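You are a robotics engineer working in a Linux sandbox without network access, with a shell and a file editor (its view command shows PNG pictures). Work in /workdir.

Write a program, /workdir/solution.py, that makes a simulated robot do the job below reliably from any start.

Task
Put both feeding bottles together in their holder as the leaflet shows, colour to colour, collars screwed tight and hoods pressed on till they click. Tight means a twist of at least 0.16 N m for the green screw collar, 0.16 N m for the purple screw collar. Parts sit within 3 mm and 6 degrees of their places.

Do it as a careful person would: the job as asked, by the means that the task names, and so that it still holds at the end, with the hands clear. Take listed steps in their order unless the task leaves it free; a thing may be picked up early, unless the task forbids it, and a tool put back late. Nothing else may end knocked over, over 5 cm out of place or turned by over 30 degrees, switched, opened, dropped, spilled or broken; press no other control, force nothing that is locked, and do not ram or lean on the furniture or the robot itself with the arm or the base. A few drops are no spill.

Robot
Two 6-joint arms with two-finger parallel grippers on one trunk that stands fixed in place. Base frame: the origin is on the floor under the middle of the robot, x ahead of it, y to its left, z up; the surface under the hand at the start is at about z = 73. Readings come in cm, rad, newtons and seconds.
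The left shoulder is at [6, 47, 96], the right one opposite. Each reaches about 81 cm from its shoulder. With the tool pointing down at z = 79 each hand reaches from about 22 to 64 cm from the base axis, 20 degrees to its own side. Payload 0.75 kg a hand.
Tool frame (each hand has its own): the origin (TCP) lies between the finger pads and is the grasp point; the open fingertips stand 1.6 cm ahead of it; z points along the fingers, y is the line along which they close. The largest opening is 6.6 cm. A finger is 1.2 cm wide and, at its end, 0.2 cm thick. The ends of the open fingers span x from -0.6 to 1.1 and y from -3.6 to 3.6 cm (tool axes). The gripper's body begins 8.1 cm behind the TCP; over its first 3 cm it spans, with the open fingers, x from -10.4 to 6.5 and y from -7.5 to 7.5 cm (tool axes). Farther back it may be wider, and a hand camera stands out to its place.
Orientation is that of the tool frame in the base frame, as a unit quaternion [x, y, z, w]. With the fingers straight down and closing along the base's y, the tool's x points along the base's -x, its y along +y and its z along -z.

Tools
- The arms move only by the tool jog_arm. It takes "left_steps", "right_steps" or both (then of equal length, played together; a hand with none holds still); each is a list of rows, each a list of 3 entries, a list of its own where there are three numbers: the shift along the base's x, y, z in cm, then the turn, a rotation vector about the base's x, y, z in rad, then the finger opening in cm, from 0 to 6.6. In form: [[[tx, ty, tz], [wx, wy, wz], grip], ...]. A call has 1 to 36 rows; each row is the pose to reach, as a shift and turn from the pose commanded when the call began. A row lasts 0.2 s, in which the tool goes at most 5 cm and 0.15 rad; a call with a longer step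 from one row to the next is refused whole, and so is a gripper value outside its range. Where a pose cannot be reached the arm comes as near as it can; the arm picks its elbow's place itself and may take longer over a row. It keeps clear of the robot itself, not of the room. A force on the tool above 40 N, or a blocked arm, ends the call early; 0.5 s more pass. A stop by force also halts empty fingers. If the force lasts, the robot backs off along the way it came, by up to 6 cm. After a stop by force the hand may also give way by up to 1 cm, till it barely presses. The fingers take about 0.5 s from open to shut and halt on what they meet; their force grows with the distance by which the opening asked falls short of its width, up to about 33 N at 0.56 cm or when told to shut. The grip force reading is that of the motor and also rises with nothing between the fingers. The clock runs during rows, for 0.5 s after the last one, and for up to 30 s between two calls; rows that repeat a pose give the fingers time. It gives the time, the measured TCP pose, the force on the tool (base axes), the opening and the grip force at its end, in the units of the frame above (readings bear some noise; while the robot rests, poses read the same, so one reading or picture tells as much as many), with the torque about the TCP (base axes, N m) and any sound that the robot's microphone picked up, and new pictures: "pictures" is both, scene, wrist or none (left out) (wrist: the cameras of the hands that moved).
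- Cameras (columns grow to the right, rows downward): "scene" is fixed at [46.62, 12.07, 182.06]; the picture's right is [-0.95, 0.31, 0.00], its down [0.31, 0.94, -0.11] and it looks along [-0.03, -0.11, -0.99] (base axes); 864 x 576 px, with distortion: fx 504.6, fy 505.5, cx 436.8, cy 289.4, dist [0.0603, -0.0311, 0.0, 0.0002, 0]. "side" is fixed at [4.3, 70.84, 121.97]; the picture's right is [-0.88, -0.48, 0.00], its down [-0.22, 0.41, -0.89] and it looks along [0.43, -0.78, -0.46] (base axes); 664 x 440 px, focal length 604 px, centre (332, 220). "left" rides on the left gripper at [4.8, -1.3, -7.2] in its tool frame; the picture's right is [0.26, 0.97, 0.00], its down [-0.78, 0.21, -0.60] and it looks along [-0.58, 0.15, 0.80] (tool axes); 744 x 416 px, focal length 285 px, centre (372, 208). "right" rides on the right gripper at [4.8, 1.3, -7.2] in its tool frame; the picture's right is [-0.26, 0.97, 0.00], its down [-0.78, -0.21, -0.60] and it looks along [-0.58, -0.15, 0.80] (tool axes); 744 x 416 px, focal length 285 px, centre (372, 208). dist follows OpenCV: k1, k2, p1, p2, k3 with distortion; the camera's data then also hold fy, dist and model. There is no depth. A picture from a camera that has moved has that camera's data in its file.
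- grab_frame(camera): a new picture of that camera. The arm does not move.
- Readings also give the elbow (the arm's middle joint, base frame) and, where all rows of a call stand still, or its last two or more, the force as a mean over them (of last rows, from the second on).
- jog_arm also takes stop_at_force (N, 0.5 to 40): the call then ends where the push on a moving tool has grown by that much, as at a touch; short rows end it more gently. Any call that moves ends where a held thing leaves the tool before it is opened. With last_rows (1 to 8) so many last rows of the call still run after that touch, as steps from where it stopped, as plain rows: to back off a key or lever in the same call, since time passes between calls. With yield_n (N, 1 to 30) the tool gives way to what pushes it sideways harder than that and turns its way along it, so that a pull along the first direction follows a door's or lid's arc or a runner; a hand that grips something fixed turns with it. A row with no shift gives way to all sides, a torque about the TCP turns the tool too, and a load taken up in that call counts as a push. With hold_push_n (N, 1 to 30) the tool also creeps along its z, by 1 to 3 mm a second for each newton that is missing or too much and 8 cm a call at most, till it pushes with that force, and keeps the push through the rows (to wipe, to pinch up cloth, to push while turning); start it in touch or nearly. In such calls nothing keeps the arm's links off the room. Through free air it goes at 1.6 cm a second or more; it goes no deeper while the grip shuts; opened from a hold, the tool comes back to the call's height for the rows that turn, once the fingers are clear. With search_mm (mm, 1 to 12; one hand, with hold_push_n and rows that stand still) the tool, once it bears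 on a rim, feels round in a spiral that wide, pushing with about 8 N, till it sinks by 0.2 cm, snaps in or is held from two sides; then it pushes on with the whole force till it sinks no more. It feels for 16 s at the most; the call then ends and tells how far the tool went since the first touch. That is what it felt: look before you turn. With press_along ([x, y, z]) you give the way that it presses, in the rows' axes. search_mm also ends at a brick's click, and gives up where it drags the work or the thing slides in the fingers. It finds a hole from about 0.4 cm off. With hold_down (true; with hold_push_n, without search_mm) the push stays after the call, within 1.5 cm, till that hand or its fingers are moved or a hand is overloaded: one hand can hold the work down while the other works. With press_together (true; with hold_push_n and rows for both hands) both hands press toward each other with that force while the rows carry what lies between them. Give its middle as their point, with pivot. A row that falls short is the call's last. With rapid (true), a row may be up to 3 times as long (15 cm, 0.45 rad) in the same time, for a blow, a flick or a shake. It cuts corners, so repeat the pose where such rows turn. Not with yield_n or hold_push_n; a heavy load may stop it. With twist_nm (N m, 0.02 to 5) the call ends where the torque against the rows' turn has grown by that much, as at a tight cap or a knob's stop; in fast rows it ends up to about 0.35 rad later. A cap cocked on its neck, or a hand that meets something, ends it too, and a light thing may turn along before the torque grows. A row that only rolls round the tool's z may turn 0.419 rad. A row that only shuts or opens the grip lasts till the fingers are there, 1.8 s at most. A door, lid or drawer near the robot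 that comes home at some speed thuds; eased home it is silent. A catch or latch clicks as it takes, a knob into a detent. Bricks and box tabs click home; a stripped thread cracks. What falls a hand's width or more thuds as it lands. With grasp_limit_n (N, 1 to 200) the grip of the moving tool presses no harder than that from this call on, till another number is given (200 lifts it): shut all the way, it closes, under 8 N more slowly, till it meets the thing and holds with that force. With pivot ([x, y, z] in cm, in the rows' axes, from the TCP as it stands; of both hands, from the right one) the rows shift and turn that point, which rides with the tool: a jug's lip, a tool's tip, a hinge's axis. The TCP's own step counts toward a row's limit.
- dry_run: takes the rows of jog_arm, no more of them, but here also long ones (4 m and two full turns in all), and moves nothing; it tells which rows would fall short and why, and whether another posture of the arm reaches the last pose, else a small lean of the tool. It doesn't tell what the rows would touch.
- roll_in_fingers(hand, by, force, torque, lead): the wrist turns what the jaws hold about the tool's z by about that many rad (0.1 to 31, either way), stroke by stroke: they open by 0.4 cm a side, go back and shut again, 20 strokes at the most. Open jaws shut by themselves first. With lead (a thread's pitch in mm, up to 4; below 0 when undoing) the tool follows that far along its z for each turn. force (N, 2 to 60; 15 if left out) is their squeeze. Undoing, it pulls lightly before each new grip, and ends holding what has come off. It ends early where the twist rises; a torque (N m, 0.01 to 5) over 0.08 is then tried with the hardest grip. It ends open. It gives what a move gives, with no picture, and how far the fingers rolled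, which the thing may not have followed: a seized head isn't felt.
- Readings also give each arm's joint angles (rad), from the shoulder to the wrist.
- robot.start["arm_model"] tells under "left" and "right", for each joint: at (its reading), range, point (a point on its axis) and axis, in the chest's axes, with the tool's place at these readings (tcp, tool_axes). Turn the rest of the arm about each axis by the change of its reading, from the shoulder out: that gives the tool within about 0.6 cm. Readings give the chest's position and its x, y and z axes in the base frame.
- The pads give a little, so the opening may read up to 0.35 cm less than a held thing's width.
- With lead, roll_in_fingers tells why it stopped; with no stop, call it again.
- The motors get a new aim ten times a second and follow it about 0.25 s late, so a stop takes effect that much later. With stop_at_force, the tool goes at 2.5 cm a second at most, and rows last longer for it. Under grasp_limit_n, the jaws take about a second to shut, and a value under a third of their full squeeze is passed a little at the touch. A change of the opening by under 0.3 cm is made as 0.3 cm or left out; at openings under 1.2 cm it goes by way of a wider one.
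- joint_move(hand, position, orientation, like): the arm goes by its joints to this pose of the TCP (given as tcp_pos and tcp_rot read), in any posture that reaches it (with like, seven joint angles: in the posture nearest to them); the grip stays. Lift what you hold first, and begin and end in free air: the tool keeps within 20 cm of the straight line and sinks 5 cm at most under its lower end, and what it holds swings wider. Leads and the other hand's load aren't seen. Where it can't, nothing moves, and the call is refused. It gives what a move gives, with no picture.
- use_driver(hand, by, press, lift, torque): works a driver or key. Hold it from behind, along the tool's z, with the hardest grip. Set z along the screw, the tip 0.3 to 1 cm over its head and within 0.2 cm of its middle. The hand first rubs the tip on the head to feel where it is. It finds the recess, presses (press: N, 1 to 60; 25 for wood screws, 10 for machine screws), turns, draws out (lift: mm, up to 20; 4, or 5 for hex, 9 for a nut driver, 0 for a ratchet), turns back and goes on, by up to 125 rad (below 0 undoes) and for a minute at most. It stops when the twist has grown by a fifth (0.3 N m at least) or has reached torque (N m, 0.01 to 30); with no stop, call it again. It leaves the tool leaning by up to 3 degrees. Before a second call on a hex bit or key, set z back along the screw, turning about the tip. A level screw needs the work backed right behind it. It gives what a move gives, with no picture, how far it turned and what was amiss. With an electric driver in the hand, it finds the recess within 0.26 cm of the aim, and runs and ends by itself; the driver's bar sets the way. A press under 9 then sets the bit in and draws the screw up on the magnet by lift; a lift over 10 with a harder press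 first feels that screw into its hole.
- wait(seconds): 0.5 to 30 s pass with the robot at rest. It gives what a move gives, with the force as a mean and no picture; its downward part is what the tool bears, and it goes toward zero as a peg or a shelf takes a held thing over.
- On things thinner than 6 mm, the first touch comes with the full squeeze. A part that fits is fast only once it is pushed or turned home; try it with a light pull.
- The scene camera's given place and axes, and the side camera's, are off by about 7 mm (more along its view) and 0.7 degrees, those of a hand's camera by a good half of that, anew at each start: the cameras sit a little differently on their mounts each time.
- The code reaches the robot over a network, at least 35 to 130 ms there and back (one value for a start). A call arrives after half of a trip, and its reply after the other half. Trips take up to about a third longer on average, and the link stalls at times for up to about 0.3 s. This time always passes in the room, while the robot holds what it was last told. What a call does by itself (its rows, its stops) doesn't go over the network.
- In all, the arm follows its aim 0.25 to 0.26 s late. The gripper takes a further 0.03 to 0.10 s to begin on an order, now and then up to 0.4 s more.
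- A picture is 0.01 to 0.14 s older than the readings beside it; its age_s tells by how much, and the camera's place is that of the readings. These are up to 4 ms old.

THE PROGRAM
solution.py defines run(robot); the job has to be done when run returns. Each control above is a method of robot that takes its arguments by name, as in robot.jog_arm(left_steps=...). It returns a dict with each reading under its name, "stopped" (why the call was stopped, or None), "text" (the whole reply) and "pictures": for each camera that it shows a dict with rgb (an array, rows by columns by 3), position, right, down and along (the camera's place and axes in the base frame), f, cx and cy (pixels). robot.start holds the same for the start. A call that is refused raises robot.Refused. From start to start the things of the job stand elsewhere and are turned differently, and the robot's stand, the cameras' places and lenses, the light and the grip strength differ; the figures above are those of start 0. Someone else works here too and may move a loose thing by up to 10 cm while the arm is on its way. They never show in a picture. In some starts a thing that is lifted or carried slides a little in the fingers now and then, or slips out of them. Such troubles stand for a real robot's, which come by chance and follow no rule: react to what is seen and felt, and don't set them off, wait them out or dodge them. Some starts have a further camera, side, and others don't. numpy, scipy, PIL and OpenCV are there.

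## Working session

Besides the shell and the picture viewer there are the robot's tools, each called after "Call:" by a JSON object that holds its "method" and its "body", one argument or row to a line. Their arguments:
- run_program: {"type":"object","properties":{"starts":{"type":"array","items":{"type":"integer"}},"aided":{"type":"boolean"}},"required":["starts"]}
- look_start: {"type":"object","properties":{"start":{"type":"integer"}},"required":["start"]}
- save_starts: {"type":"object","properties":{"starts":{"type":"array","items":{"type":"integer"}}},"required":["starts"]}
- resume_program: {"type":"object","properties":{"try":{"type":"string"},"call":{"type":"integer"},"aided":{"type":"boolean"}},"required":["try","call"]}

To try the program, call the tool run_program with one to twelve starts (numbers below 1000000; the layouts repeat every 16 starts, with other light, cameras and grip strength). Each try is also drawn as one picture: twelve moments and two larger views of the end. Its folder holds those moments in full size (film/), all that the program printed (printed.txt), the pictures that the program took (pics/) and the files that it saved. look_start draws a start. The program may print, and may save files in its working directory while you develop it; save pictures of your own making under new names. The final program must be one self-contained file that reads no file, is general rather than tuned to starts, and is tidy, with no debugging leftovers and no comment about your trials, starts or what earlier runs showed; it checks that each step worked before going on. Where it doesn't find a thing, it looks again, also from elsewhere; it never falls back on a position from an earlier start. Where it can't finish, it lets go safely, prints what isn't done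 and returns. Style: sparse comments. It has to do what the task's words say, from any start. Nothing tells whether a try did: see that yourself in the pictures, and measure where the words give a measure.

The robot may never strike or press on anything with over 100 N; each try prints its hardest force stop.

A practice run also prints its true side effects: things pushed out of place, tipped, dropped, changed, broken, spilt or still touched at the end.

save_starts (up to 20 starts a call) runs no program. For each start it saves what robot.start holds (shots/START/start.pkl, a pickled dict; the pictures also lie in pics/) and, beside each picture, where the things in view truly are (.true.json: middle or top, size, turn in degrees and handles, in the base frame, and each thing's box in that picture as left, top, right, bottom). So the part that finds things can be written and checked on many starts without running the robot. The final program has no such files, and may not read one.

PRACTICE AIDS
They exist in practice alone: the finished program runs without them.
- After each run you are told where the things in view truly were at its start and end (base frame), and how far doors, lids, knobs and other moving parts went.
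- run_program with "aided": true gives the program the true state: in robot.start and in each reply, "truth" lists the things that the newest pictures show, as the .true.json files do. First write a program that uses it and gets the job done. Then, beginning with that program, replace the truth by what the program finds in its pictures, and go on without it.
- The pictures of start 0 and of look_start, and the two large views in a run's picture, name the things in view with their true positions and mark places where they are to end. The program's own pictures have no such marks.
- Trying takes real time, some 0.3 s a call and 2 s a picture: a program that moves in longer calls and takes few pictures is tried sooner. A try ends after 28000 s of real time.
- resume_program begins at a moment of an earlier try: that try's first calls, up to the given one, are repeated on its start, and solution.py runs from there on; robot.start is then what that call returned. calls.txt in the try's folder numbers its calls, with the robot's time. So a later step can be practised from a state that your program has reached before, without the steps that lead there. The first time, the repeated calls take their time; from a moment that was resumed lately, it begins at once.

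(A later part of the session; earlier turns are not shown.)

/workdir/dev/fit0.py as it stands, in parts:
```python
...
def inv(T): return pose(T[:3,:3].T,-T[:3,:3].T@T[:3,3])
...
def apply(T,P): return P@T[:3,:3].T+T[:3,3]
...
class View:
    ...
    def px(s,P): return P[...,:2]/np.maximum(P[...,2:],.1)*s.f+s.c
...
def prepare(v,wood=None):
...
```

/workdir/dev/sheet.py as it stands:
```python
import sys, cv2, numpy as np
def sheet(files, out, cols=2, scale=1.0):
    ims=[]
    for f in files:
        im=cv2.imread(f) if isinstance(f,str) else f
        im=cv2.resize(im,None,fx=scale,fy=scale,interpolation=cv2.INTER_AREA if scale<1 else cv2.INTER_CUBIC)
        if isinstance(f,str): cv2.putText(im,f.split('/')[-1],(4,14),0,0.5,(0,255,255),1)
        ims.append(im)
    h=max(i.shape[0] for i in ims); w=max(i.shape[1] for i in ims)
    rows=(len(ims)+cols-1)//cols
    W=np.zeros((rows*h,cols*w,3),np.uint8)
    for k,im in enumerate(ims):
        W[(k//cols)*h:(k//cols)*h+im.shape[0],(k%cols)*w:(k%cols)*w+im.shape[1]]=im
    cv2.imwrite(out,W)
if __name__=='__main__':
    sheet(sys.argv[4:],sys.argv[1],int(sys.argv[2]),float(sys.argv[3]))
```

Call:
{"method": "run_program", "body": {
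  "starts": [16,17,18,19,20,21,22,23],
  "aided": true
}}

```text
start 16: the program ran to its end; ended at 89 s after 46 calls; force stops 0; side effects: none; picture: runs/017_start16/film.png
truly, at the start (base frame, cm): twin bottle holder middle [41.1, -13.9, 74.8], turned -23.0 degrees; green banded bottle middle [56.8, 31.3, 79.2], turned 62.0 degrees; blue vent tube middle [43.9, 36.9, 77.4], turned 20.0 degrees; amber teat middle [56.2, 20.0, 75.8], turned 104.0 degrees; purple banded bottle middle [54.0, -40.2, 79.2], turned 28.0 degrees; blue vent tube middle [35.1, -25.4, 77.4], turned -7.0 degrees; amber teat middle [51.3, -28.0, 75.8], turned 159.0 degrees; green screw collar middle [38.7, 22.6, 75.1], turned 10.0 degrees; green teat hood middle [46.0, 28.5, 75.9], turned -90.0 degrees; purple screw collar middle [48.5, -46.1, 75.1], turned -119.0 degrees; purple teat hood middle [40.8, -42.3, 75.6], turned 108.0 degrees; purple bottle board middle [54.4, -38.4, 74.9], turned -113.0 degrees; green bottle board middle [48.5, 22.0, 74.9], turned -90.0 degrees
truly, at the end (base frame, cm): twin bottle holder middle [41.1, -13.9, 74.8], turned -23.0 degrees; green banded bottle middle [56.8, 31.3, 79.2], turned 62.0 degrees; blue vent tube middle [43.9, 36.9, 77.4], turned 20.0 degrees; amber teat middle [56.2, 20.0, 75.8], turned 104.0 degrees; purple banded bottle middle [54.0, -40.2, 79.2], turned 28.0 degrees; blue vent tube middle [35.1, -25.4, 77.4], turned -7.0 degrees; amber teat middle [51.3, -28.0, 75.8], turned 159.0 degrees; green screw collar middle [38.7, 22.6, 75.1], turned 10.0 degrees; green teat hood middle [46.0, 28.5, 75.9], turned -90.0 degrees; purple screw collar middle [48.5, -46.1, 75.1], turned -119.0 degrees; purple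 teat hood middle [40.8, -42.3, 75.6], turned 108.0 degrees; purple bottle board middle [54.4, -38.4, 74.9], turned -113.0 degrees
[ 24.1  46.9 104.1]
[ 24.1 -47.  104.1]
left 0.0 [44.1 31.6 99.6] [ 14.  14.  -1. -10.  -0.  12.]
left 0.0 [45.7 25.3 94.4] [-0.  3. -2.  7. -8. -1.]
left 0.0 [50.6 30.7 94.3] [-5.  5. -2.  0.  9. -4.]
left 0.0 [52.  26.7 94.5] [ 2.  3. -6. -2.  7. -1.]
left 0.6 [34.5 35.6 93.2] [  0. -13.   6.   2.   1.   7.]
left 0.25 [37.8 -5.5 92.9] [  2.   5.  14.  -3. -12.  -2.]
left 0.3 [36.1 12.2 94. ] [-4.  9. -7.  6.  6. -4.]
right 0.0 [ 41.2 -39.2  99.8] [-7. 12. -2.  5. -3. -8.]
right 0.0 [ 43.5 -33.5  94.4] [ 1.  2.  1. -9.  0. -2.]
right 0.0 [ 47.8 -39.5  94.4] [ 7.  2. -1. -0.  2.  8.]
right 0.0 [ 49.8 -35.7  94.4] [ 0. -0.  3.  3. -5. -3.]
right 0.6 [ 31.2 -41.6  93.2] [  1. -10.   1.  -3.   1.   4.]
right 0.0 [ 39.1 -17.4  94.8] [ 1. 14. -8.  2.  6.  1.]
right 0.3 [ 33.8 -28.1  94.2] [-4. -5.  6. -0. -6. -7.]

start 17: the program ran to its end; ended at 92 s after 47 calls; force stops 0; side effects: none; picture: runs/017_start17/film.png
truly, at the start (base frame, cm): twin bottle holder middle [41.4, -4.6, 74.8], turned -50.0 degrees; green banded bottle middle [49.3, 30.1, 79.2], turned -50.0 degrees; blue vent tube middle [42.2, 42.0, 77.4], turned 108.0 degrees; amber teat middle [58.0, 28.2, 75.8], turned -7.0 degrees; purple banded bottle middle [66.7, -25.8, 75.5], turned 101.0 degrees; blue vent tube middle [63.0, -44.4, 77.4], turned 100.0 degrees; amber teat middle [36.9, -20.9, 75.6], turned -91.0 degrees; green screw collar middle [37.9, 23.8, 75.0], turned -17.0 degrees; green teat hood middle [55.1, 41.9, 75.1], turned 128.0 degrees; purple screw collar middle [33.1, -29.3, 74.3], turned 165.0 degrees; purple teat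 hood middle [41.7, -36.1, 75.9], turned 125.0 degrees; green bottle board middle [48.9, 25.5, 74.9], turned -88.0 degrees; purple bottle board middle [49.0, -28.4, 74.9], turned -85.0 degrees
truly, at the end (base frame, cm): twin bottle holder middle [41.4, -4.6, 74.8], turned -50.0 degrees; green banded bottle middle [49.3, 30.1, 79.2], turned -50.0 degrees; blue vent tube middle [42.2, 42.0, 77.4], turned 108.0 degrees; amber teat middle [58.0, 28.2, 75.8], turned -7.0 degrees; purple banded bottle middle [66.7, -25.8, 75.5], turned 101.0 degrees; blue vent tube middle [63.0, -44.4, 77.4], turned 100.0 degrees; amber teat middle [36.9, -20.9, 75.6], turned -91.0 degrees; green screw collar middle [37.9, 23.8, 75.0], turned -17.0 degrees; green teat hood middle [55.1, 41.9, 75.1], turned 128.0 degrees; purple screw collar middle [33.1, -29.3, 74.3], turned 165.0 degrees; purple teat hood middle [41.7, -36.1, 75.9], turned 125.0 degrees; purple bottle board middle [49.0, -28.4, 74.9], turned -85.0 degrees
[ 24.1  47.  104.2]
[ 24.  -47.1 104.1]
left 0.0 [43.9 36.3 99.6] [10. 16. -2. -7. -1.  7.]
left 0.0 [45.9 30.4 94.3] [ 3.  4.  0. -2.  1. 13.]
left 0.0 [50.5 36.4 94.4] [-5.  1.  2.  5.  3.  2.]
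left 0.0 [52.3 32.3 94.4] [ 2. -1.  4. -7. -6. -3.]
left 0.6 [34.2 39.2 93.4] [ 0. -6. -7. -5.  4.  3.]
left 0.1 [38.8  1.3 94. ] [-5. -2. 26.  9. -9. -5.]
left 0.3 [36.3 18.4 94.3] [  4.  16. -24.  -0.   9.   8.]
right 0.0 [ 43.7 -34.2  99.6] [ 0. 18. -4.  9.  2. -2.]
right 0.0 [ 45.8 -28.5  94.5] [-1.  1. -2. -3. -4. -0.]
right 0.0 [ 50.4 -34.4  94.3] [1. 4. 1. 3. 6. 7.]
right 0.0 [ 52.1 -30.4  94.4] [-2.  2. -3. -3.  4. -4.]
right 0.6 [ 34.1 -37.9  93.2] [  2. -10.   4.   1.  -3.  -3.]
right 0.0 [39.8 -8.5 94.8] [ 2.  5.  6. -2. -4.  2.]
right 0.3 [ 35.6 -21.6  94.3] [  2.   6. -10.  -0.   7.   1.]

start 18: the program ran to its end; ended at 93 s after 46 calls; force stops 0; side effects: none; picture: runs/017_start18/film.png
truly, at the start (base frame, cm): twin bottle holder middle [52.7, -7.1, 74.8], turned 158.0 degrees; green banded bottle middle [51.2, 21.2, 79.2], turned -176.0 degrees; blue vent tube middle [42.2, 18.7, 78.2], turned -155.0 degrees; amber teat middle [40.1, 11.2, 75.8], turned 41.0 degrees; purple banded bottle middle [65.4, -46.6, 78.4], turned 173.0 degrees; blue vent tube middle [54.7, -21.5, 77.4], turned 19.0 degrees; amber teat middle [35.3, -21.7, 75.0], turned -72.0 degrees; green screw collar middle [52.3, 35.4, 74.3], turned 13.0 degrees; green teat hood middle [42.2, 36.5, 75.1], turned -16.0 degrees; purple screw collar middle [47.7, -38.7, 75.1], turned 101.0 degrees; purple teat hood middle [36.7, -44.4, 75.6], turned -16.0 degrees; purple bottle board middle [49.5, -36.0, 74.9], turned -90.0 degrees; green bottle board middle [48.4, 17.4, 74.9], turned -96.0 degrees
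truly, at the end (base frame, cm): twin bottle holder middle [52.7, -7.1, 74.8], turned 158.0 degrees; green banded bottle middle [51.2, 21.2, 79.2], turned -176.0 degrees; blue vent tube middle [42.2, 18.7, 78.2], turned -155.0 degrees; amber teat middle [40.1, 11.2, 75.8], turned 41.0 degrees; purple banded bottle middle [65.4, -46.6, 78.4], turned 173.0 degrees; blue vent tube middle [54.7, -21.5, 77.4], turned 19.0 degrees; amber teat middle [35.3, -21.7, 75.0], turned -72.0 degrees; green screw collar middle [52.3, 35.4, 74.3], turned 13.0 degrees; green teat hood middle [42.2, 36.5, 75.1], turned -16.0 degrees; purple screw collar middle [47.7, -38.7, 75.1], turned 101.0 degrees; purple teat hood middle [36.7, -44.4, 75.6], turned -16.0 degrees; purple bottle board middle [49.5, -36.0, 74.9], turned -90.0 degrees
[ 24.1  47.  104.2]
[ 24.  -46.9 104.1]
left 0.0 [41.6 28.4 99.4] [ 4. 16.  3. -7. -5.  1.]
left 0.0 [42.7 22.3 94.5] [ 0.  6. -9.  5.  7.  1.]
left 0.0 [48.2 27.  94.5] [-7.  1. -4.  0.  7. -6.]
left 0.0 [49.2 23.  94.4] [ 1.  5. -7. -2.  8.  1.]
left 0.6 [32.5 33.5 93. ] [  0. -12.  10.   1.  -1.   2.]
left 0.3 [47.1  1.1 92.6] [-3.  6.  5.  2. -2. -1.]
left 0.3 [40.3 13.3 93.9] [ 3. 11. -4. -5. -1.  6.]
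right 0.0 [ 43.4 -37.6  99.7] [-13.  17.  -6.  10.  -2.  -8.]
right 0.0 [ 45.4 -31.8  94.5] [ 0. -5.  7. -7. -2. -4.]
right 0.0 [ 49.9 -37.7  94.3] [ 4.  3.  1. -0. -0.  3.]
right 0.0 [ 51.7 -33.9  94.3] [-2.  2.  4.  2. -1.  3.]
right 0.6 [ 33.5 -40.4  93.3] [ -5. -10.  -0.   3.  -2.  -2.]
right 0.05 [ 49.4 -11.2  94.2] [ 5.  5. 17. -1. -5.  0.]
right 0.3 [ 41.  -23.5  94.3] [ -4.  11. -17.   4.   6.  -8.]

start 19: the program ran to its end; ended at 91 s after 47 calls; force stops 0; side effects: none; picture: runs/017_start19/film.png
truly, at the start (base frame, cm): twin bottle holder middle [45.3, -13.5, 74.8], turned 148.0 degrees; green banded bottle middle [57.5, 20.7, 79.2], turned 60.0 degrees; blue vent tube middle [35.2, 11.0, 77.4], turned 139.0 degrees; amber teat middle [35.1, 31.1, 75.0], turned 42.0 degrees; purple banded bottle middle [65.7, -39.8, 78.4], turned -178.0 degrees; blue vent tube middle [54.6, -31.3, 78.2], turned -30.0 degrees; amber teat middle [33.8, -31.9, 75.0], turned 154.0 degrees; green screw collar middle [52.6, 31.1, 74.3], turned -177.0 degrees; green teat hood middle [43.6, 31.0, 75.1], turned -65.0 degrees; purple screw collar middle [36.3, -40.7, 74.3], turned -112.0 degrees; purple teat hood middle [39.2, -49.5, 75.7], turned -136.0 degrees; purple bottle board middle [50.0, -40.7, 74.9], turned -87.0 degrees; green bottle board middle [49.2, 16.2, 74.9], turned -89.0 degrees
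truly, at the end (base frame, cm): twin bottle holder middle [45.3, -13.5, 74.8], turned 148.0 degrees; green banded bottle middle [57.5, 20.7, 79.2], turned 60.0 degrees; blue vent tube middle [35.2, 11.0, 77.4], turned 139.0 degrees; amber teat middle [35.1, 31.1, 75.0], turned 42.0 degrees; purple banded bottle middle [65.7, -39.8, 78.4], turned -178.0 degrees; blue vent tube middle [54.6, -31.3, 78.2], turned -30.0 degrees; amber teat middle [33.8, -31.9, 75.0], turned 154.0 degrees; green screw collar middle [52.6, 31.1, 74.3], turned -177.0 degrees; green teat hood middle [43.6, 31.0, 75.1], turned -65.0 degrees; purple screw collar middle [36.3, -40.7, 74.3], turned -112.0 degrees; purple teat hood middle [39.2, -49.5, 75.7], turned -136.0 degrees; purple bottle board middle [50.0, -40.7, 74.9], turned -87.0 degrees
[ 24.   47.  104.1]
[ 23.8 -46.9 104.1]
left 0.0 [40.8 28.6 99.5] [-6. 17.  1.  5. -7. -0.]
left 0.0 [41.8 22.6 94.5] [ 5.  2. -3. -9. -1.  1.]
left 0.0 [47.5 27.8 94.5] [-0. -1.  1.  2.  4. -1.]
left 0.0 [48.3 23.4 94.4] [-2.  2. -2.  0.  4. -4.]
left 0.6 [31.8 34.  93.1] [  3. -10.   5.   4.   3.  -3.]
left 0.3 [40.8 -4.8 92.4] [-4. 16. -8. -2.  4.  0.]
left 0.3 [36.4 11.2 93.9] [  1.   2.   9.  -4. -13.   7.]
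right 0.0 [ 41.3 -41.4  99.7] [ -8.  17.  -3.  -9. -11.  -7.]
right 0.0 [ 43.8 -35.3  94.4] [-2.  6. -6. 10.  1. -2.]
right 0.0 [ 47.5 -42.   94.4] [ 5. -2.  7. -3.  0.  6.]
right 0.0 [ 49.7 -38.3  94.4] [-1.  2. -1. -0.  5.  2.]
right 0.6 [ 30.8 -43.1  93.1] [ 2. -8.  3. -6.  2. 12.]
right 0.0 [ 43.1 -17.   94.9] [  0.   9.  -4.   5.   3. -11.]
right 0.3 [ 35.7 -28.4  94.1] [ 1.  3.  1.  0. -2.  4.]

start 20: the program ran to its end; ended at 93 s after 47 calls; force stops 0; side effects: none; picture: runs/017_start20/film.png
truly, at the start (base frame, cm): twin bottle holder middle [45.3, -6.0, 74.8], turned -120.0 degrees; green banded bottle middle [58.8, 22.1, 79.2], turned 15.0 degrees; blue vent tube middle [60.5, 16.1, 78.2], turned -82.0 degrees; amber teat middle [46.8, 17.0, 75.8], turned 124.0 degrees; purple banded bottle middle [68.0, -46.5, 75.5], turned -101.0 degrees; blue vent tube middle [56.7, -29.7, 78.2], turned -111.0 degrees; amber teat middle [41.7, -21.1, 75.0], turned 169.0 degrees; green screw collar middle [58.7, 33.4, 74.8], turned 10.0 degrees; green teat hood middle [43.6, 26.5, 75.9], turned -62.0 degrees; purple screw collar middle [40.0, -34.8, 75.1], turned 107.0 degrees; purple teat hood middle [48.7, -43.7, 75.9], turned 150.0 degrees; purple bottle board middle [50.1, -38.5, 74.9], turned -97.0 degrees; green bottle board middle [53.7, 21.2, 74.9], turned -82.0 degrees
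truly, at the end (base frame, cm): twin bottle holder middle [45.3, -6.0, 74.8], turned -120.0 degrees; green banded bottle middle [58.8, 22.1, 79.2], turned 15.0 degrees; blue vent tube middle [60.5, 16.1, 78.2], turned -82.0 degrees; amber teat middle [46.8, 17.0, 75.8], turned 124.0 degrees; purple banded bottle middle [68.0, -46.5, 75.5], turned -101.0 degrees; blue vent tube middle [56.7, -29.7, 78.2], turned -111.0 degrees; amber teat middle [41.7, -21.1, 75.0], turned 169.0 degrees; green screw collar middle [58.7, 33.4, 74.8], turned 10.0 degrees; green teat hood middle [43.6, 26.5, 75.9], turned -62.0 degrees; purple screw collar middle [40.0, -34.8, 75.1], turned 107.0 degrees; purple teat hood middle [48.7, -43.7, 75.9], turned 150.0 degrees; purple bottle board middle [50.1, -38.5, 74.9], turned -97.0 degrees
[ 24.   47.  104.3]
[ 24.1 -47.  104.1]
left 0.0 [49.5 26.8 98.9] [ 6. 28. -2. -5.  3.  3.]
left 0.0 [50.9 20.4 94.5] [-2.  3. -8.  3. -4. -3.]
left 0.0 [56.2 25.8 94.5] [-1. -5.  8. -3. -8. -3.]
left 0.05 [56.6 22.3 94.6] [ 3. -0.  2.  3. -4.  0.]
left 0.6 [40.1 31.  93.2] [-4. -8.  1. -7.  9.  7.]
left 0.15 [42.4  0.5 94. ] [ 1.  2.  8.  8. -9. -4.]
left 0.3 [40.6 13.1 93.8] [ 4. 14. -8. -5.  4.  3.]
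right 0.0 [ 46.3 -38.   99.5] [-6. 15.  3. -0. -9. -1.]
right 0.0 [ 48.7 -31.8  94.7] [  6.   1. -10.   0.   2.   1.]
right 0.0 [ 52.8 -38.4  94.4] [ 1.  3. -1.  2.  9.  2.]
right 0.0 [ 54.8 -34.7  94.5] [-2. -2.  1. -3.  2. -1.]
right 0.6 [ 36.2 -40.4  93.1] [-1. -7.  2.  2.  2.  3.]
right 0.0 [43.4 -9.6 94.8] [ 3.  5.  4. -0. -5. -8.]
right 0.3 [ 38.5 -23.6  94.1] [ 0.  7. -5.  3.  4. -0.]

start 21: the program ran to its end; ended at 93 s after 47 calls; force stops 0; side effects: none; picture: runs/017_start21/film.png
truly, at the start (base frame, cm): twin bottle holder middle [53.1, -10.4, 74.8], turned 118.0 degrees; green banded bottle middle [59.9, 23.7, 79.2], turned -141.0 degrees; blue vent tube middle [56.8, 32.7, 77.4], turned 110.0 degrees; amber teat middle [50.1, 30.8, 75.8], turned 162.0 degrees; purple banded bottle middle [61.0, -44.9, 79.2], turned 136.0 degrees; blue vent tube middle [39.4, -25.9, 77.4], turned 104.0 degrees; amber teat middle [53.5, -30.7, 75.8], turned 96.0 degrees; green screw collar middle [46.1, 19.0, 75.1], turned 2.0 degrees; green teat hood middle [63.6, 33.7, 75.6], turned 81.0 degrees; purple screw collar middle [51.8, -45.3, 75.1], turned -70.0 degrees; purple teat hood middle [70.5, -39.9, 75.1], turned -157.0 degrees; purple bottle board middle [54.5, -36.0, 74.9], turned -90.0 degrees
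truly, at the end (base frame, cm): twin bottle holder middle [53.1, -10.4, 74.8], turned 118.0 degrees; green banded bottle middle [59.9, 23.7, 79.2], turned -141.0 degrees; blue vent tube middle [56.8, 32.7, 77.4], turned 110.0 degrees; amber teat middle [50.1, 30.8, 75.8], turned 162.0 degrees; purple banded bottle middle [61.0, -44.9, 79.2], turned 136.0 degrees; blue vent tube middle [39.4, -25.9, 77.4], turned 104.0 degrees; amber teat middle [53.5, -30.7, 75.8], turned 96.0 degrees; green screw collar middle [46.1, 19.0, 75.1], turned 2.0 degrees; green teat hood middle [63.6, 33.7, 75.6], turned 81.0 degrees; purple screw collar middle [51.8, -45.3, 75.1], turned -70.0 degrees; purple teat hood middle [70.5, -39.9, 75.1], turned -157.0 degrees
[ 24.   47.  104.1]
[ 24.1 -46.9 104.2]
left 0.0 [50.8 31.1 99.4] [ -6.  23. -11.  12.   8.  -8.]
left 0.0 [52.7 25.1 94.3] [ 2.  3. -0. -9. -6.  3.]
left 0.0 [57.7 30.9 94.3] [ -5.   3.   0.   5.  -6. -12.]
left 0.05 [58.2 27.3 94.5] [ 1.  6. -8. -3.  1.  2.]
left 0.6 [40.9 34.9 93.1] [ -1. -12.  11.   2.   0.   0.]
left 0.35 [47.1 -1.3 92.5] [-1.  3. 11. -4. -4. -0.]
left 0.3 [45.2 12.8 94. ] [ 1. 10. -7. -0. -4.  7.]
right 0.0 [ 50.1 -39.9  99.3] [ -3.  10.  15.  -7. -11.  -1.]
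right 0.0 [ 53.1 -34.   94.5] [-2.  5. -9.  9.  4. -7.]
right 0.0 [ 57.  -40.7  94.2] [  3.  10. -10.  -5.  10.   6.]
right 0.0 [ 59.1 -36.9  94.4] [ 0.  2. -2. -0.  0. -2.]
right 0.6 [ 40.1 -41.7  93.2] [ -4.  -9.   1.  11.  10. -15.]
right 0.0 [ 50.9 -13.7  94.7] [  4.  16. -13.  -9.   2.  14.]
right 0.3 [ 44.  -26.   94.1] [ 1. -8. 16. -0. -9. -1.]

start 22: the program ran to its end; ended at 92 s after 47 calls; force stops 0; side effects: none; picture: runs/017_start22/film.png
truly, at the start (base frame, cm): twin bottle holder middle [41.2, -19.8, 74.8], turned -18.0 degrees; green banded bottle middle [54.5, 22.0, 79.2], turned -90.0 degrees; blue vent tube middle [56.9, 30.3, 77.4], turned 0.0 degrees; amber teat middle [47.4, 17.8, 75.8], turned -96.0 degrees; purple banded bottle middle [58.2, -37.7, 79.2], turned -113.0 degrees; blue vent tube middle [40.4, -32.2, 78.2], turned 156.0 degrees; amber teat middle [56.1, -55.8, 75.0], turned 105.0 degrees; green screw collar middle [41.8, 28.5, 74.8], turned -134.0 degrees; green teat hood middle [34.7, 16.1, 75.1], turned -79.0 degrees; purple screw collar middle [44.5, -47.4, 75.1], turned 7.0 degrees; purple teat hood middle [35.0, -44.2, 75.1], turned -80.0 degrees; purple bottle board middle [50.2, -40.7, 74.9], turned -89.0 degrees; green bottle board middle [48.5, 17.0, 74.9], turned -90.0 degrees
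truly, at the end (base frame, cm): twin bottle holder middle [41.2, -19.8, 74.8], turned -18.0 degrees; green banded bottle middle [54.5, 22.0, 79.2], turned -90.0 degrees; blue vent tube middle [56.9, 30.3, 77.4], turned 0.0 degrees; amber teat middle [47.4, 17.8, 75.8], turned -96.0 degrees; purple banded bottle middle [58.2, -37.7, 79.2], turned -113.0 degrees; blue vent tube middle [40.4, -32.2, 78.2], turned 156.0 degrees; amber teat middle [56.1, -55.8, 75.0], turned 105.0 degrees; green screw collar middle [41.8, 28.5, 74.8], turned -134.0 degrees; green teat hood middle [34.7, 16.1, 75.1], turned -79.0 degrees; purple screw collar middle [44.5, -47.4, 75.1], turned 7.0 degrees; purple teat hood middle [35.0, -44.2, 75.1], turned -80.0 degrees; purple bottle board middle [50.2, -40.7, 74.9], turned -89.0 degrees
[ 24.2  47.3 104.1]
[ 23.8 -47.1 104.1]
left 0.0 [42.8 26.2 99.4] [-16.  20.  -2.   2.  -0. -17.]
left 0.0 [44.1 20.5 94.8] [  3.  -0. -10.  -7.  -0.   1.]
left 0.0 [49.6 25.8 94.4] [ -4.  -5.  11.  12.   1. -10.]
left 0.0 [50.6 21.5 94.2] [ 5.  1.  7. -2. -5.  9.]
left 0.6 [34.3 32.  93.2] [ -1.  -6.   1.   7.  -1. -14.]
left 0.4 [36.6 -9.  92.5] [-3. 11. -7. -7. 12. 13.]
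left 0.3 [36.   7.6 94. ] [  3.  -1.  10.   0. -11.   4.]
right 0.0 [ 41.7 -45.3  99.5] [-1. 18.  1. -2. -9. -1.]
right 0.0 [ 45.2 -39.8  94.5] [  2.   7. -10.   7.   1.   3.]
right 0.0 [ 48.1 -47.1  94.4] [  5.   0.   2. -10.   4.  11.]
right 0.0 [ 50.7 -43.6  94.4] [-3. -2.  5.  2. -4. -0.]
right 0.6 [ 31.5 -46.1  93.2] [  3.  -4.  -3. -10.   3.  13.]
right 0.0 [ 38.8 -23.2  94.9] [ -3.   4.   4.   9.  -5. -10.]
right 0.3 [ 34.  -32.8  94.2] [ 6.  4. -4. -4.  3.  8.]

start 23: the program ran to its end; ended at 91 s after 47 calls; force stops 0; side effects: none; picture: runs/017_start23/film.png
truly, at the start (base frame, cm): twin bottle holder middle [50.6, -10.2, 74.8], turned -92.0 degrees; green banded bottle middle [58.1, 13.3, 79.2], turned -92.0 degrees; blue vent tube middle [38.4, 30.7, 77.4], turned 96.0 degrees; amber teat middle [54.3, 20.8, 75.8], turned 8.0 degrees; purple banded bottle middle [54.7, -49.2, 79.2], turned 85.0 degrees; blue vent tube middle [55.6, -31.4, 78.2], turned 40.0 degrees; amber teat middle [33.5, -26.5, 75.0], turned 142.0 degrees; green screw collar middle [37.1, 14.1, 74.8], turned -14.0 degrees; green teat hood middle [52.0, 31.1, 75.1], turned -134.0 degrees; purple screw collar middle [65.9, -45.6, 74.3], turned -141.0 degrees; purple teat hood middle [34.4, -37.1, 75.1], turned -41.0 degrees; green bottle board middle [49.3, 15.1, 74.9], turned -94.0 degrees; purple bottle board middle [49.5, -41.0, 74.9], turned -90.0 degrees
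truly, at the end (base frame, cm): twin bottle holder middle [50.6, -10.2, 74.8], turned -92.0 degrees; green banded bottle middle [58.1, 13.3, 79.2], turned -92.0 degrees; blue vent tube middle [38.4, 30.7, 77.4], turned 96.0 degrees; amber teat middle [54.3, 20.8, 75.8], turned 8.0 degrees; purple banded bottle middle [54.7, -49.2, 79.2], turned 85.0 degrees; blue vent tube middle [55.6, -31.4, 78.2], turned 40.0 degrees; amber teat middle [33.5, -26.5, 75.0], turned 142.0 degrees; green screw collar middle [37.1, 14.1, 74.8], turned -14.0 degrees; green teat hood middle [52.0, 31.1, 75.1], turned -134.0 degrees; purple screw collar middle [65.9, -45.6, 74.3], turned -141.0 degrees; purple teat hood middle [34.4, -37.1, 75.1], turned -41.0 degrees; purple bottle board middle [49.5, -41.0, 74.9], turned -90.0 degrees
[ 24.1  46.9 104.1]
[ 24.2 -46.9 104.1]
left 0.0 [44.2 26.3 99.5] [ 8. 14.  3.  5. -3.  8.]
left 0.0 [44.8 19.4 94.4] [ -2.  10. -13. -12.   6.  -1.]
left 0.0 [50.6 24.7 94.3] [-2. -1.  5.  2.  2.  1.]
left 0.0 [51.6 20.4 94.3] [ 1.  4. -2.  2.  1. -0.]
left 0.6 [35.  31.1 93.1] [ -5. -11.   7.   3.   4.  -1.]
left 0.3 [45.6 -1.5 92.7] [  5.  -4.  22.  -7. -14.   2.]
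left 0.3 [40.6 10.5 93.9] [ -3.  17. -15.   5.   3.  -5.]
right 0.0 [ 43.9 -40.5  99.8] [  1.  15.  -7. -12.   9.   6.]
right 0.0 [ 46.5 -34.6  94.3] [  1.  -2.   8.  10. -12.  -1.]
right 0.0 [ 50.5 -41.3  94.3] [ 4.  5. -1. -3.  6.  2.]
right 0.0 [ 52.5 -37.7  94.3] [-3. -1.  7. -0. -1. -1.]
right 0.6 [ 33.9 -42.4  93.3] [ -2. -12.  -0.   8.   2.  -6.]
right 0.0 [ 48.3 -13.5  94.6] [  6.  19. -13.  -7.  10.   7.]
right 0.3 [ 39.8 -26.6  94. ] [ -5.  -2.  12.   4. -10.  -3.]
```

```bash
cd /workdir; python3 dev/sheet.py /tmp/a.png 3 0.62 $(for s in 16 17 18 19 20 21 22 23; do ls runs/017_start$s/pics/*scene.png | tail -1; done)
```

```text
(no output)
```

View /tmp/a.png

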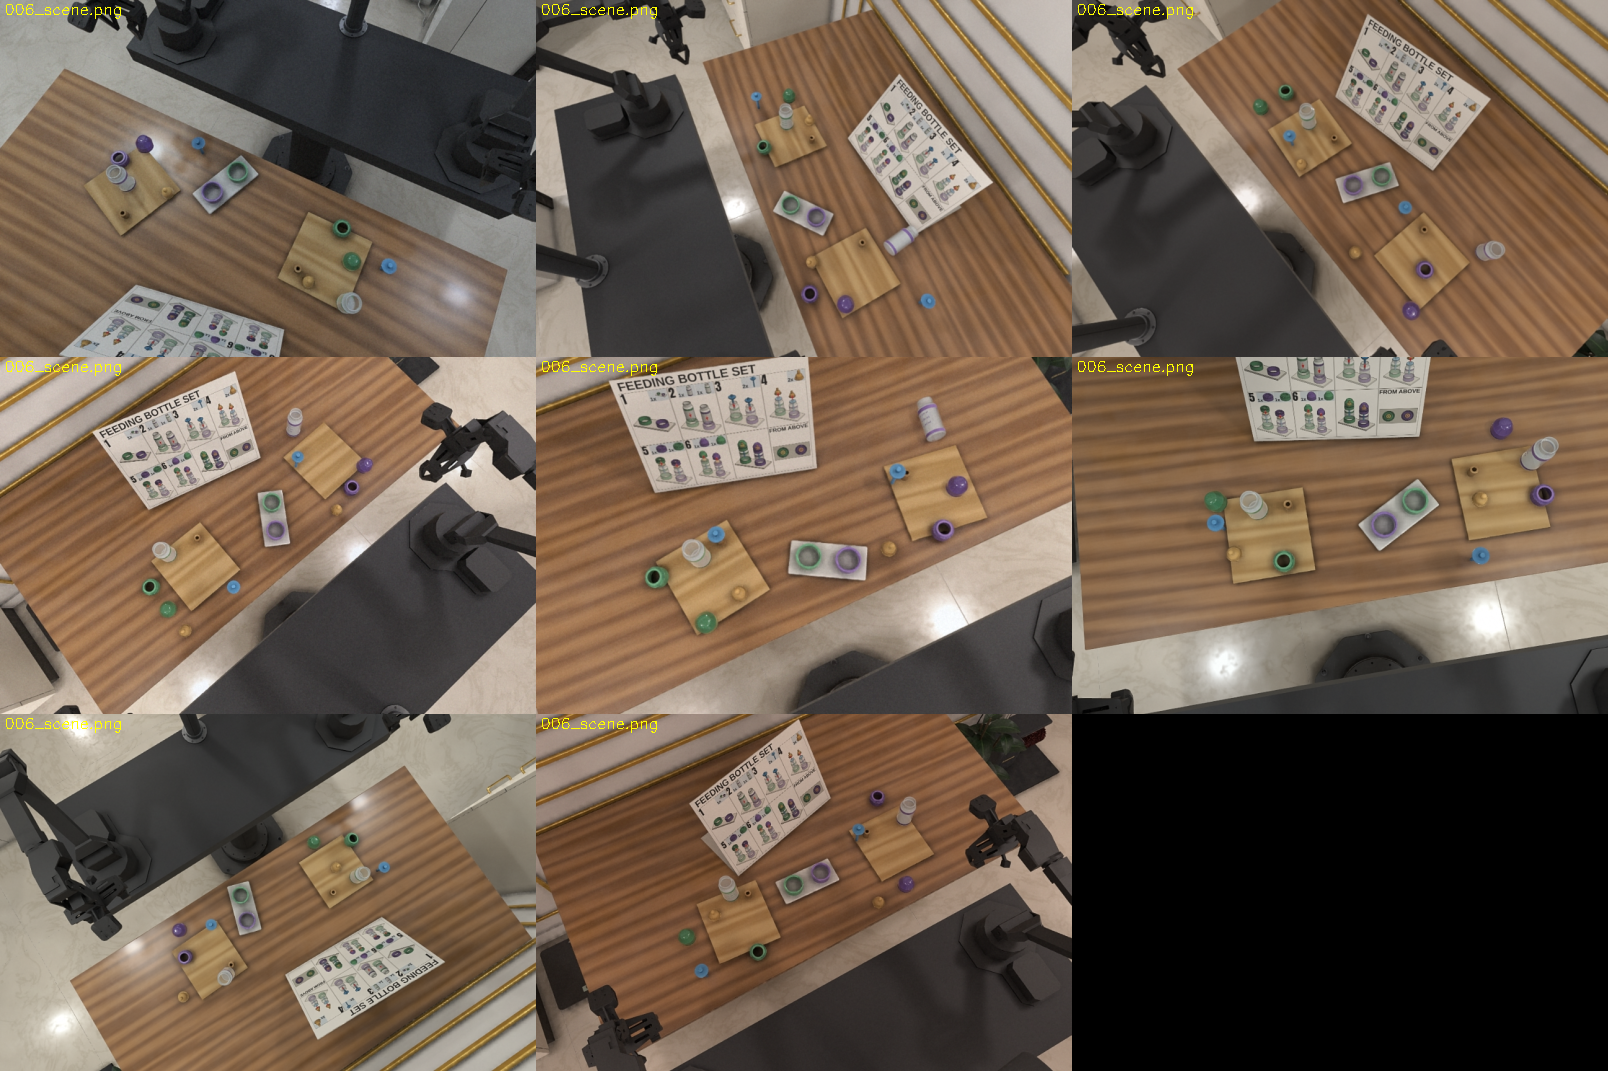

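```bash
cd /workdir; cat > /tmp/t.py <<'E'
import sys,pickle; sys.path.insert(0,'/workdir/dev')
from fit0 import *
from sheet import sheet
ims=[]
for s in (16,17,20,21,22,23):
    L=pickle.load(open(f'runs/017_start{s}/log.pkl','rb'))
    lv=[]
    for cam,st,r in L:
        v=View(r['pictures'][cam]); prepare(v); lv.append((cam[0],int(v.level),v.wood.round(2).tolist(),int(np.median(v.rgb[330:400,5:60]))))
    if s==16: print([(a,b,np.round(c,2).tolist(),d) for a,b,c,d in lv]); print([t for t in L[0][2]['truth'] if 'leaf' in t['name']])
    for k in (0,1):
        cam,st,r=L[k]; v=View(r['pictures'][cam]); prepare(v)
        t=[t for t in L[0][2]['truth'] if 'amber' in t['name'] and t['centre'][1]>0][0]
        P=apply(inv(v.T),np.array(t['centre'])); u=v.px(P); h=int(9*v.f[0]/P[2])
        def crop(a): return cv2.resize(cv2.getRectSubPix(a,(2*h,2*h),tuple(u)),(200,200),interpolation=cv2.INTER_NEAREST)
        a=crop(v.rgb[...,::-1].copy())
        y=np.clip((-v.uv[...,1]-.25)/.35*255,0,255).astype(np.uint8); x=np.clip((v.uv[...,0]-.1)/.3*255,0,255).astype(np.uint8)
        z=np.clip(((-v.uv[...,1]-1.0*v.uv[...,0])+.0)/.35*255,0,255).astype(np.uint8)
        ims+=[a]+[cv2.cvtColor(crop(m),cv2.COLOR_GRAY2BGR) for m in (y,x,z)]
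sheet(ims,'/tmp/a.png',8)
E
python3 /tmp/t.py; python3 -c "
import json,glob
for s in (9,12):
  for f in glob.glob(f'/workdir/shots/{s}/pics/*.true.json'):
    print([x for x in json.load(open(f))['things'] if 'leaf' in x['name']])"
```

```text
[('s', 116, [0.21, -0.24], 97), ('l', 159, [0.23, -0.29], 36), ('l', 155, [0.23, -0.3], 27), ('l', 154, [0.22, -0.29], 31), ('l', 164, [0.2, -0.25], 29), ('l', 160, [0.22, -0.31], 34), ('l', 149, [0.23, -0.3], 35), ('l', 140, [0.22, -0.29], 25), ('l', 151, [0.23, -0.3], 33), ('l', 148, [0.22, -0.3], 209), ('r', 142, [0.23, -0.31], 75), ('r', 145, [0.22, -0.31], 59), ('r', 136, [0.24, -0.32], 57), ('r', 142, [0.22, -0.28], 44), ('r', 123, [0.23, -0.31], 39), ('r', 147, [0.23, -0.31], 71), ('r', 131, [0.23, -0.3], 43), ('r', 140, [0.24, -0.31], 148), ('r', 140, [0.24, -0.31], 151)]
[]
[{'name': 'feeding bottle leaflet', 'centre': [72.7, 15.4, 86.3], 'size': [42.0, 19.3, 26.5], 'yaw': -106.0, 'tilt': 0, 'foot_top_z': [73.0, 99.5], 'box': [75, 141, 270, 307]}]
[{'name': 'feeding bottle leaflet', 'centre': [72.7, 15.4, 86.3], 'size': [42.0, 19.3, 26.5], 'yaw': -106.0, 'tilt': 0, 'foot_top_z': [73.0, 99.5], 'box': [299, 21, 536, 199]}]
[{'name': 'feeding bottle leaflet', 'centre': [72.7, 15.4, 86.3], 'size': [42.0, 19.3, 26.5], 'yaw': -106.0, 'tilt': 0, 'foot_top_z': [73.0, 99.5], 'box': [442, 273, 744, 416]}]
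[{'name': 'feeding bottle leaflet', 'centre': [72.7, 15.4, 86.3], 'size': [42.0, 19.3, 26.5], 'yaw': -106.0, 'tilt': 0, 'foot_top_z': [73.0, 99.5], 'box': [128, 222, 418, 416]}]
[{'name': 'feeding bottle leaflet', 'centre': [72.9, -2.5, 86.3], 'size': [42.0, 19.3, 26.5], 'yaw': -88.0, 'tilt': 0, 'foot_top_z': [73.0, 99.5], 'box': [362, 100, 483, 254]}]
[{'name': 'feeding bottle leaflet', 'centre': [72.9, -2.5, 86.3], 'size': [42.0, 19.3, 26.5], 'yaw': -88.0, 'tilt': 0, 'foot_top_z': [73.0, 99.5], 'box': [121, 305, 396, 571]}]
[{'name': 'feeding bottle leaflet', 'centre': [72.9, -2.5, 86.3], 'size': [42.0, 19.3, 26.5], 'yaw': -88.0, 'tilt': 0, 'foot_top_z': [73.0, 99.5], 'box': [426, 154, 744, 416]}]
[{'name': 'feeding bottle leaflet', 'centre': [72.9, -2.5, 86.3], 'size': [42.0, 19.3, 26.5], 'yaw': -88.0, 'tilt': 0, 'foot_top_z': [73.0, 99.5], 'box': [97, 238, 402, 416]}]
```

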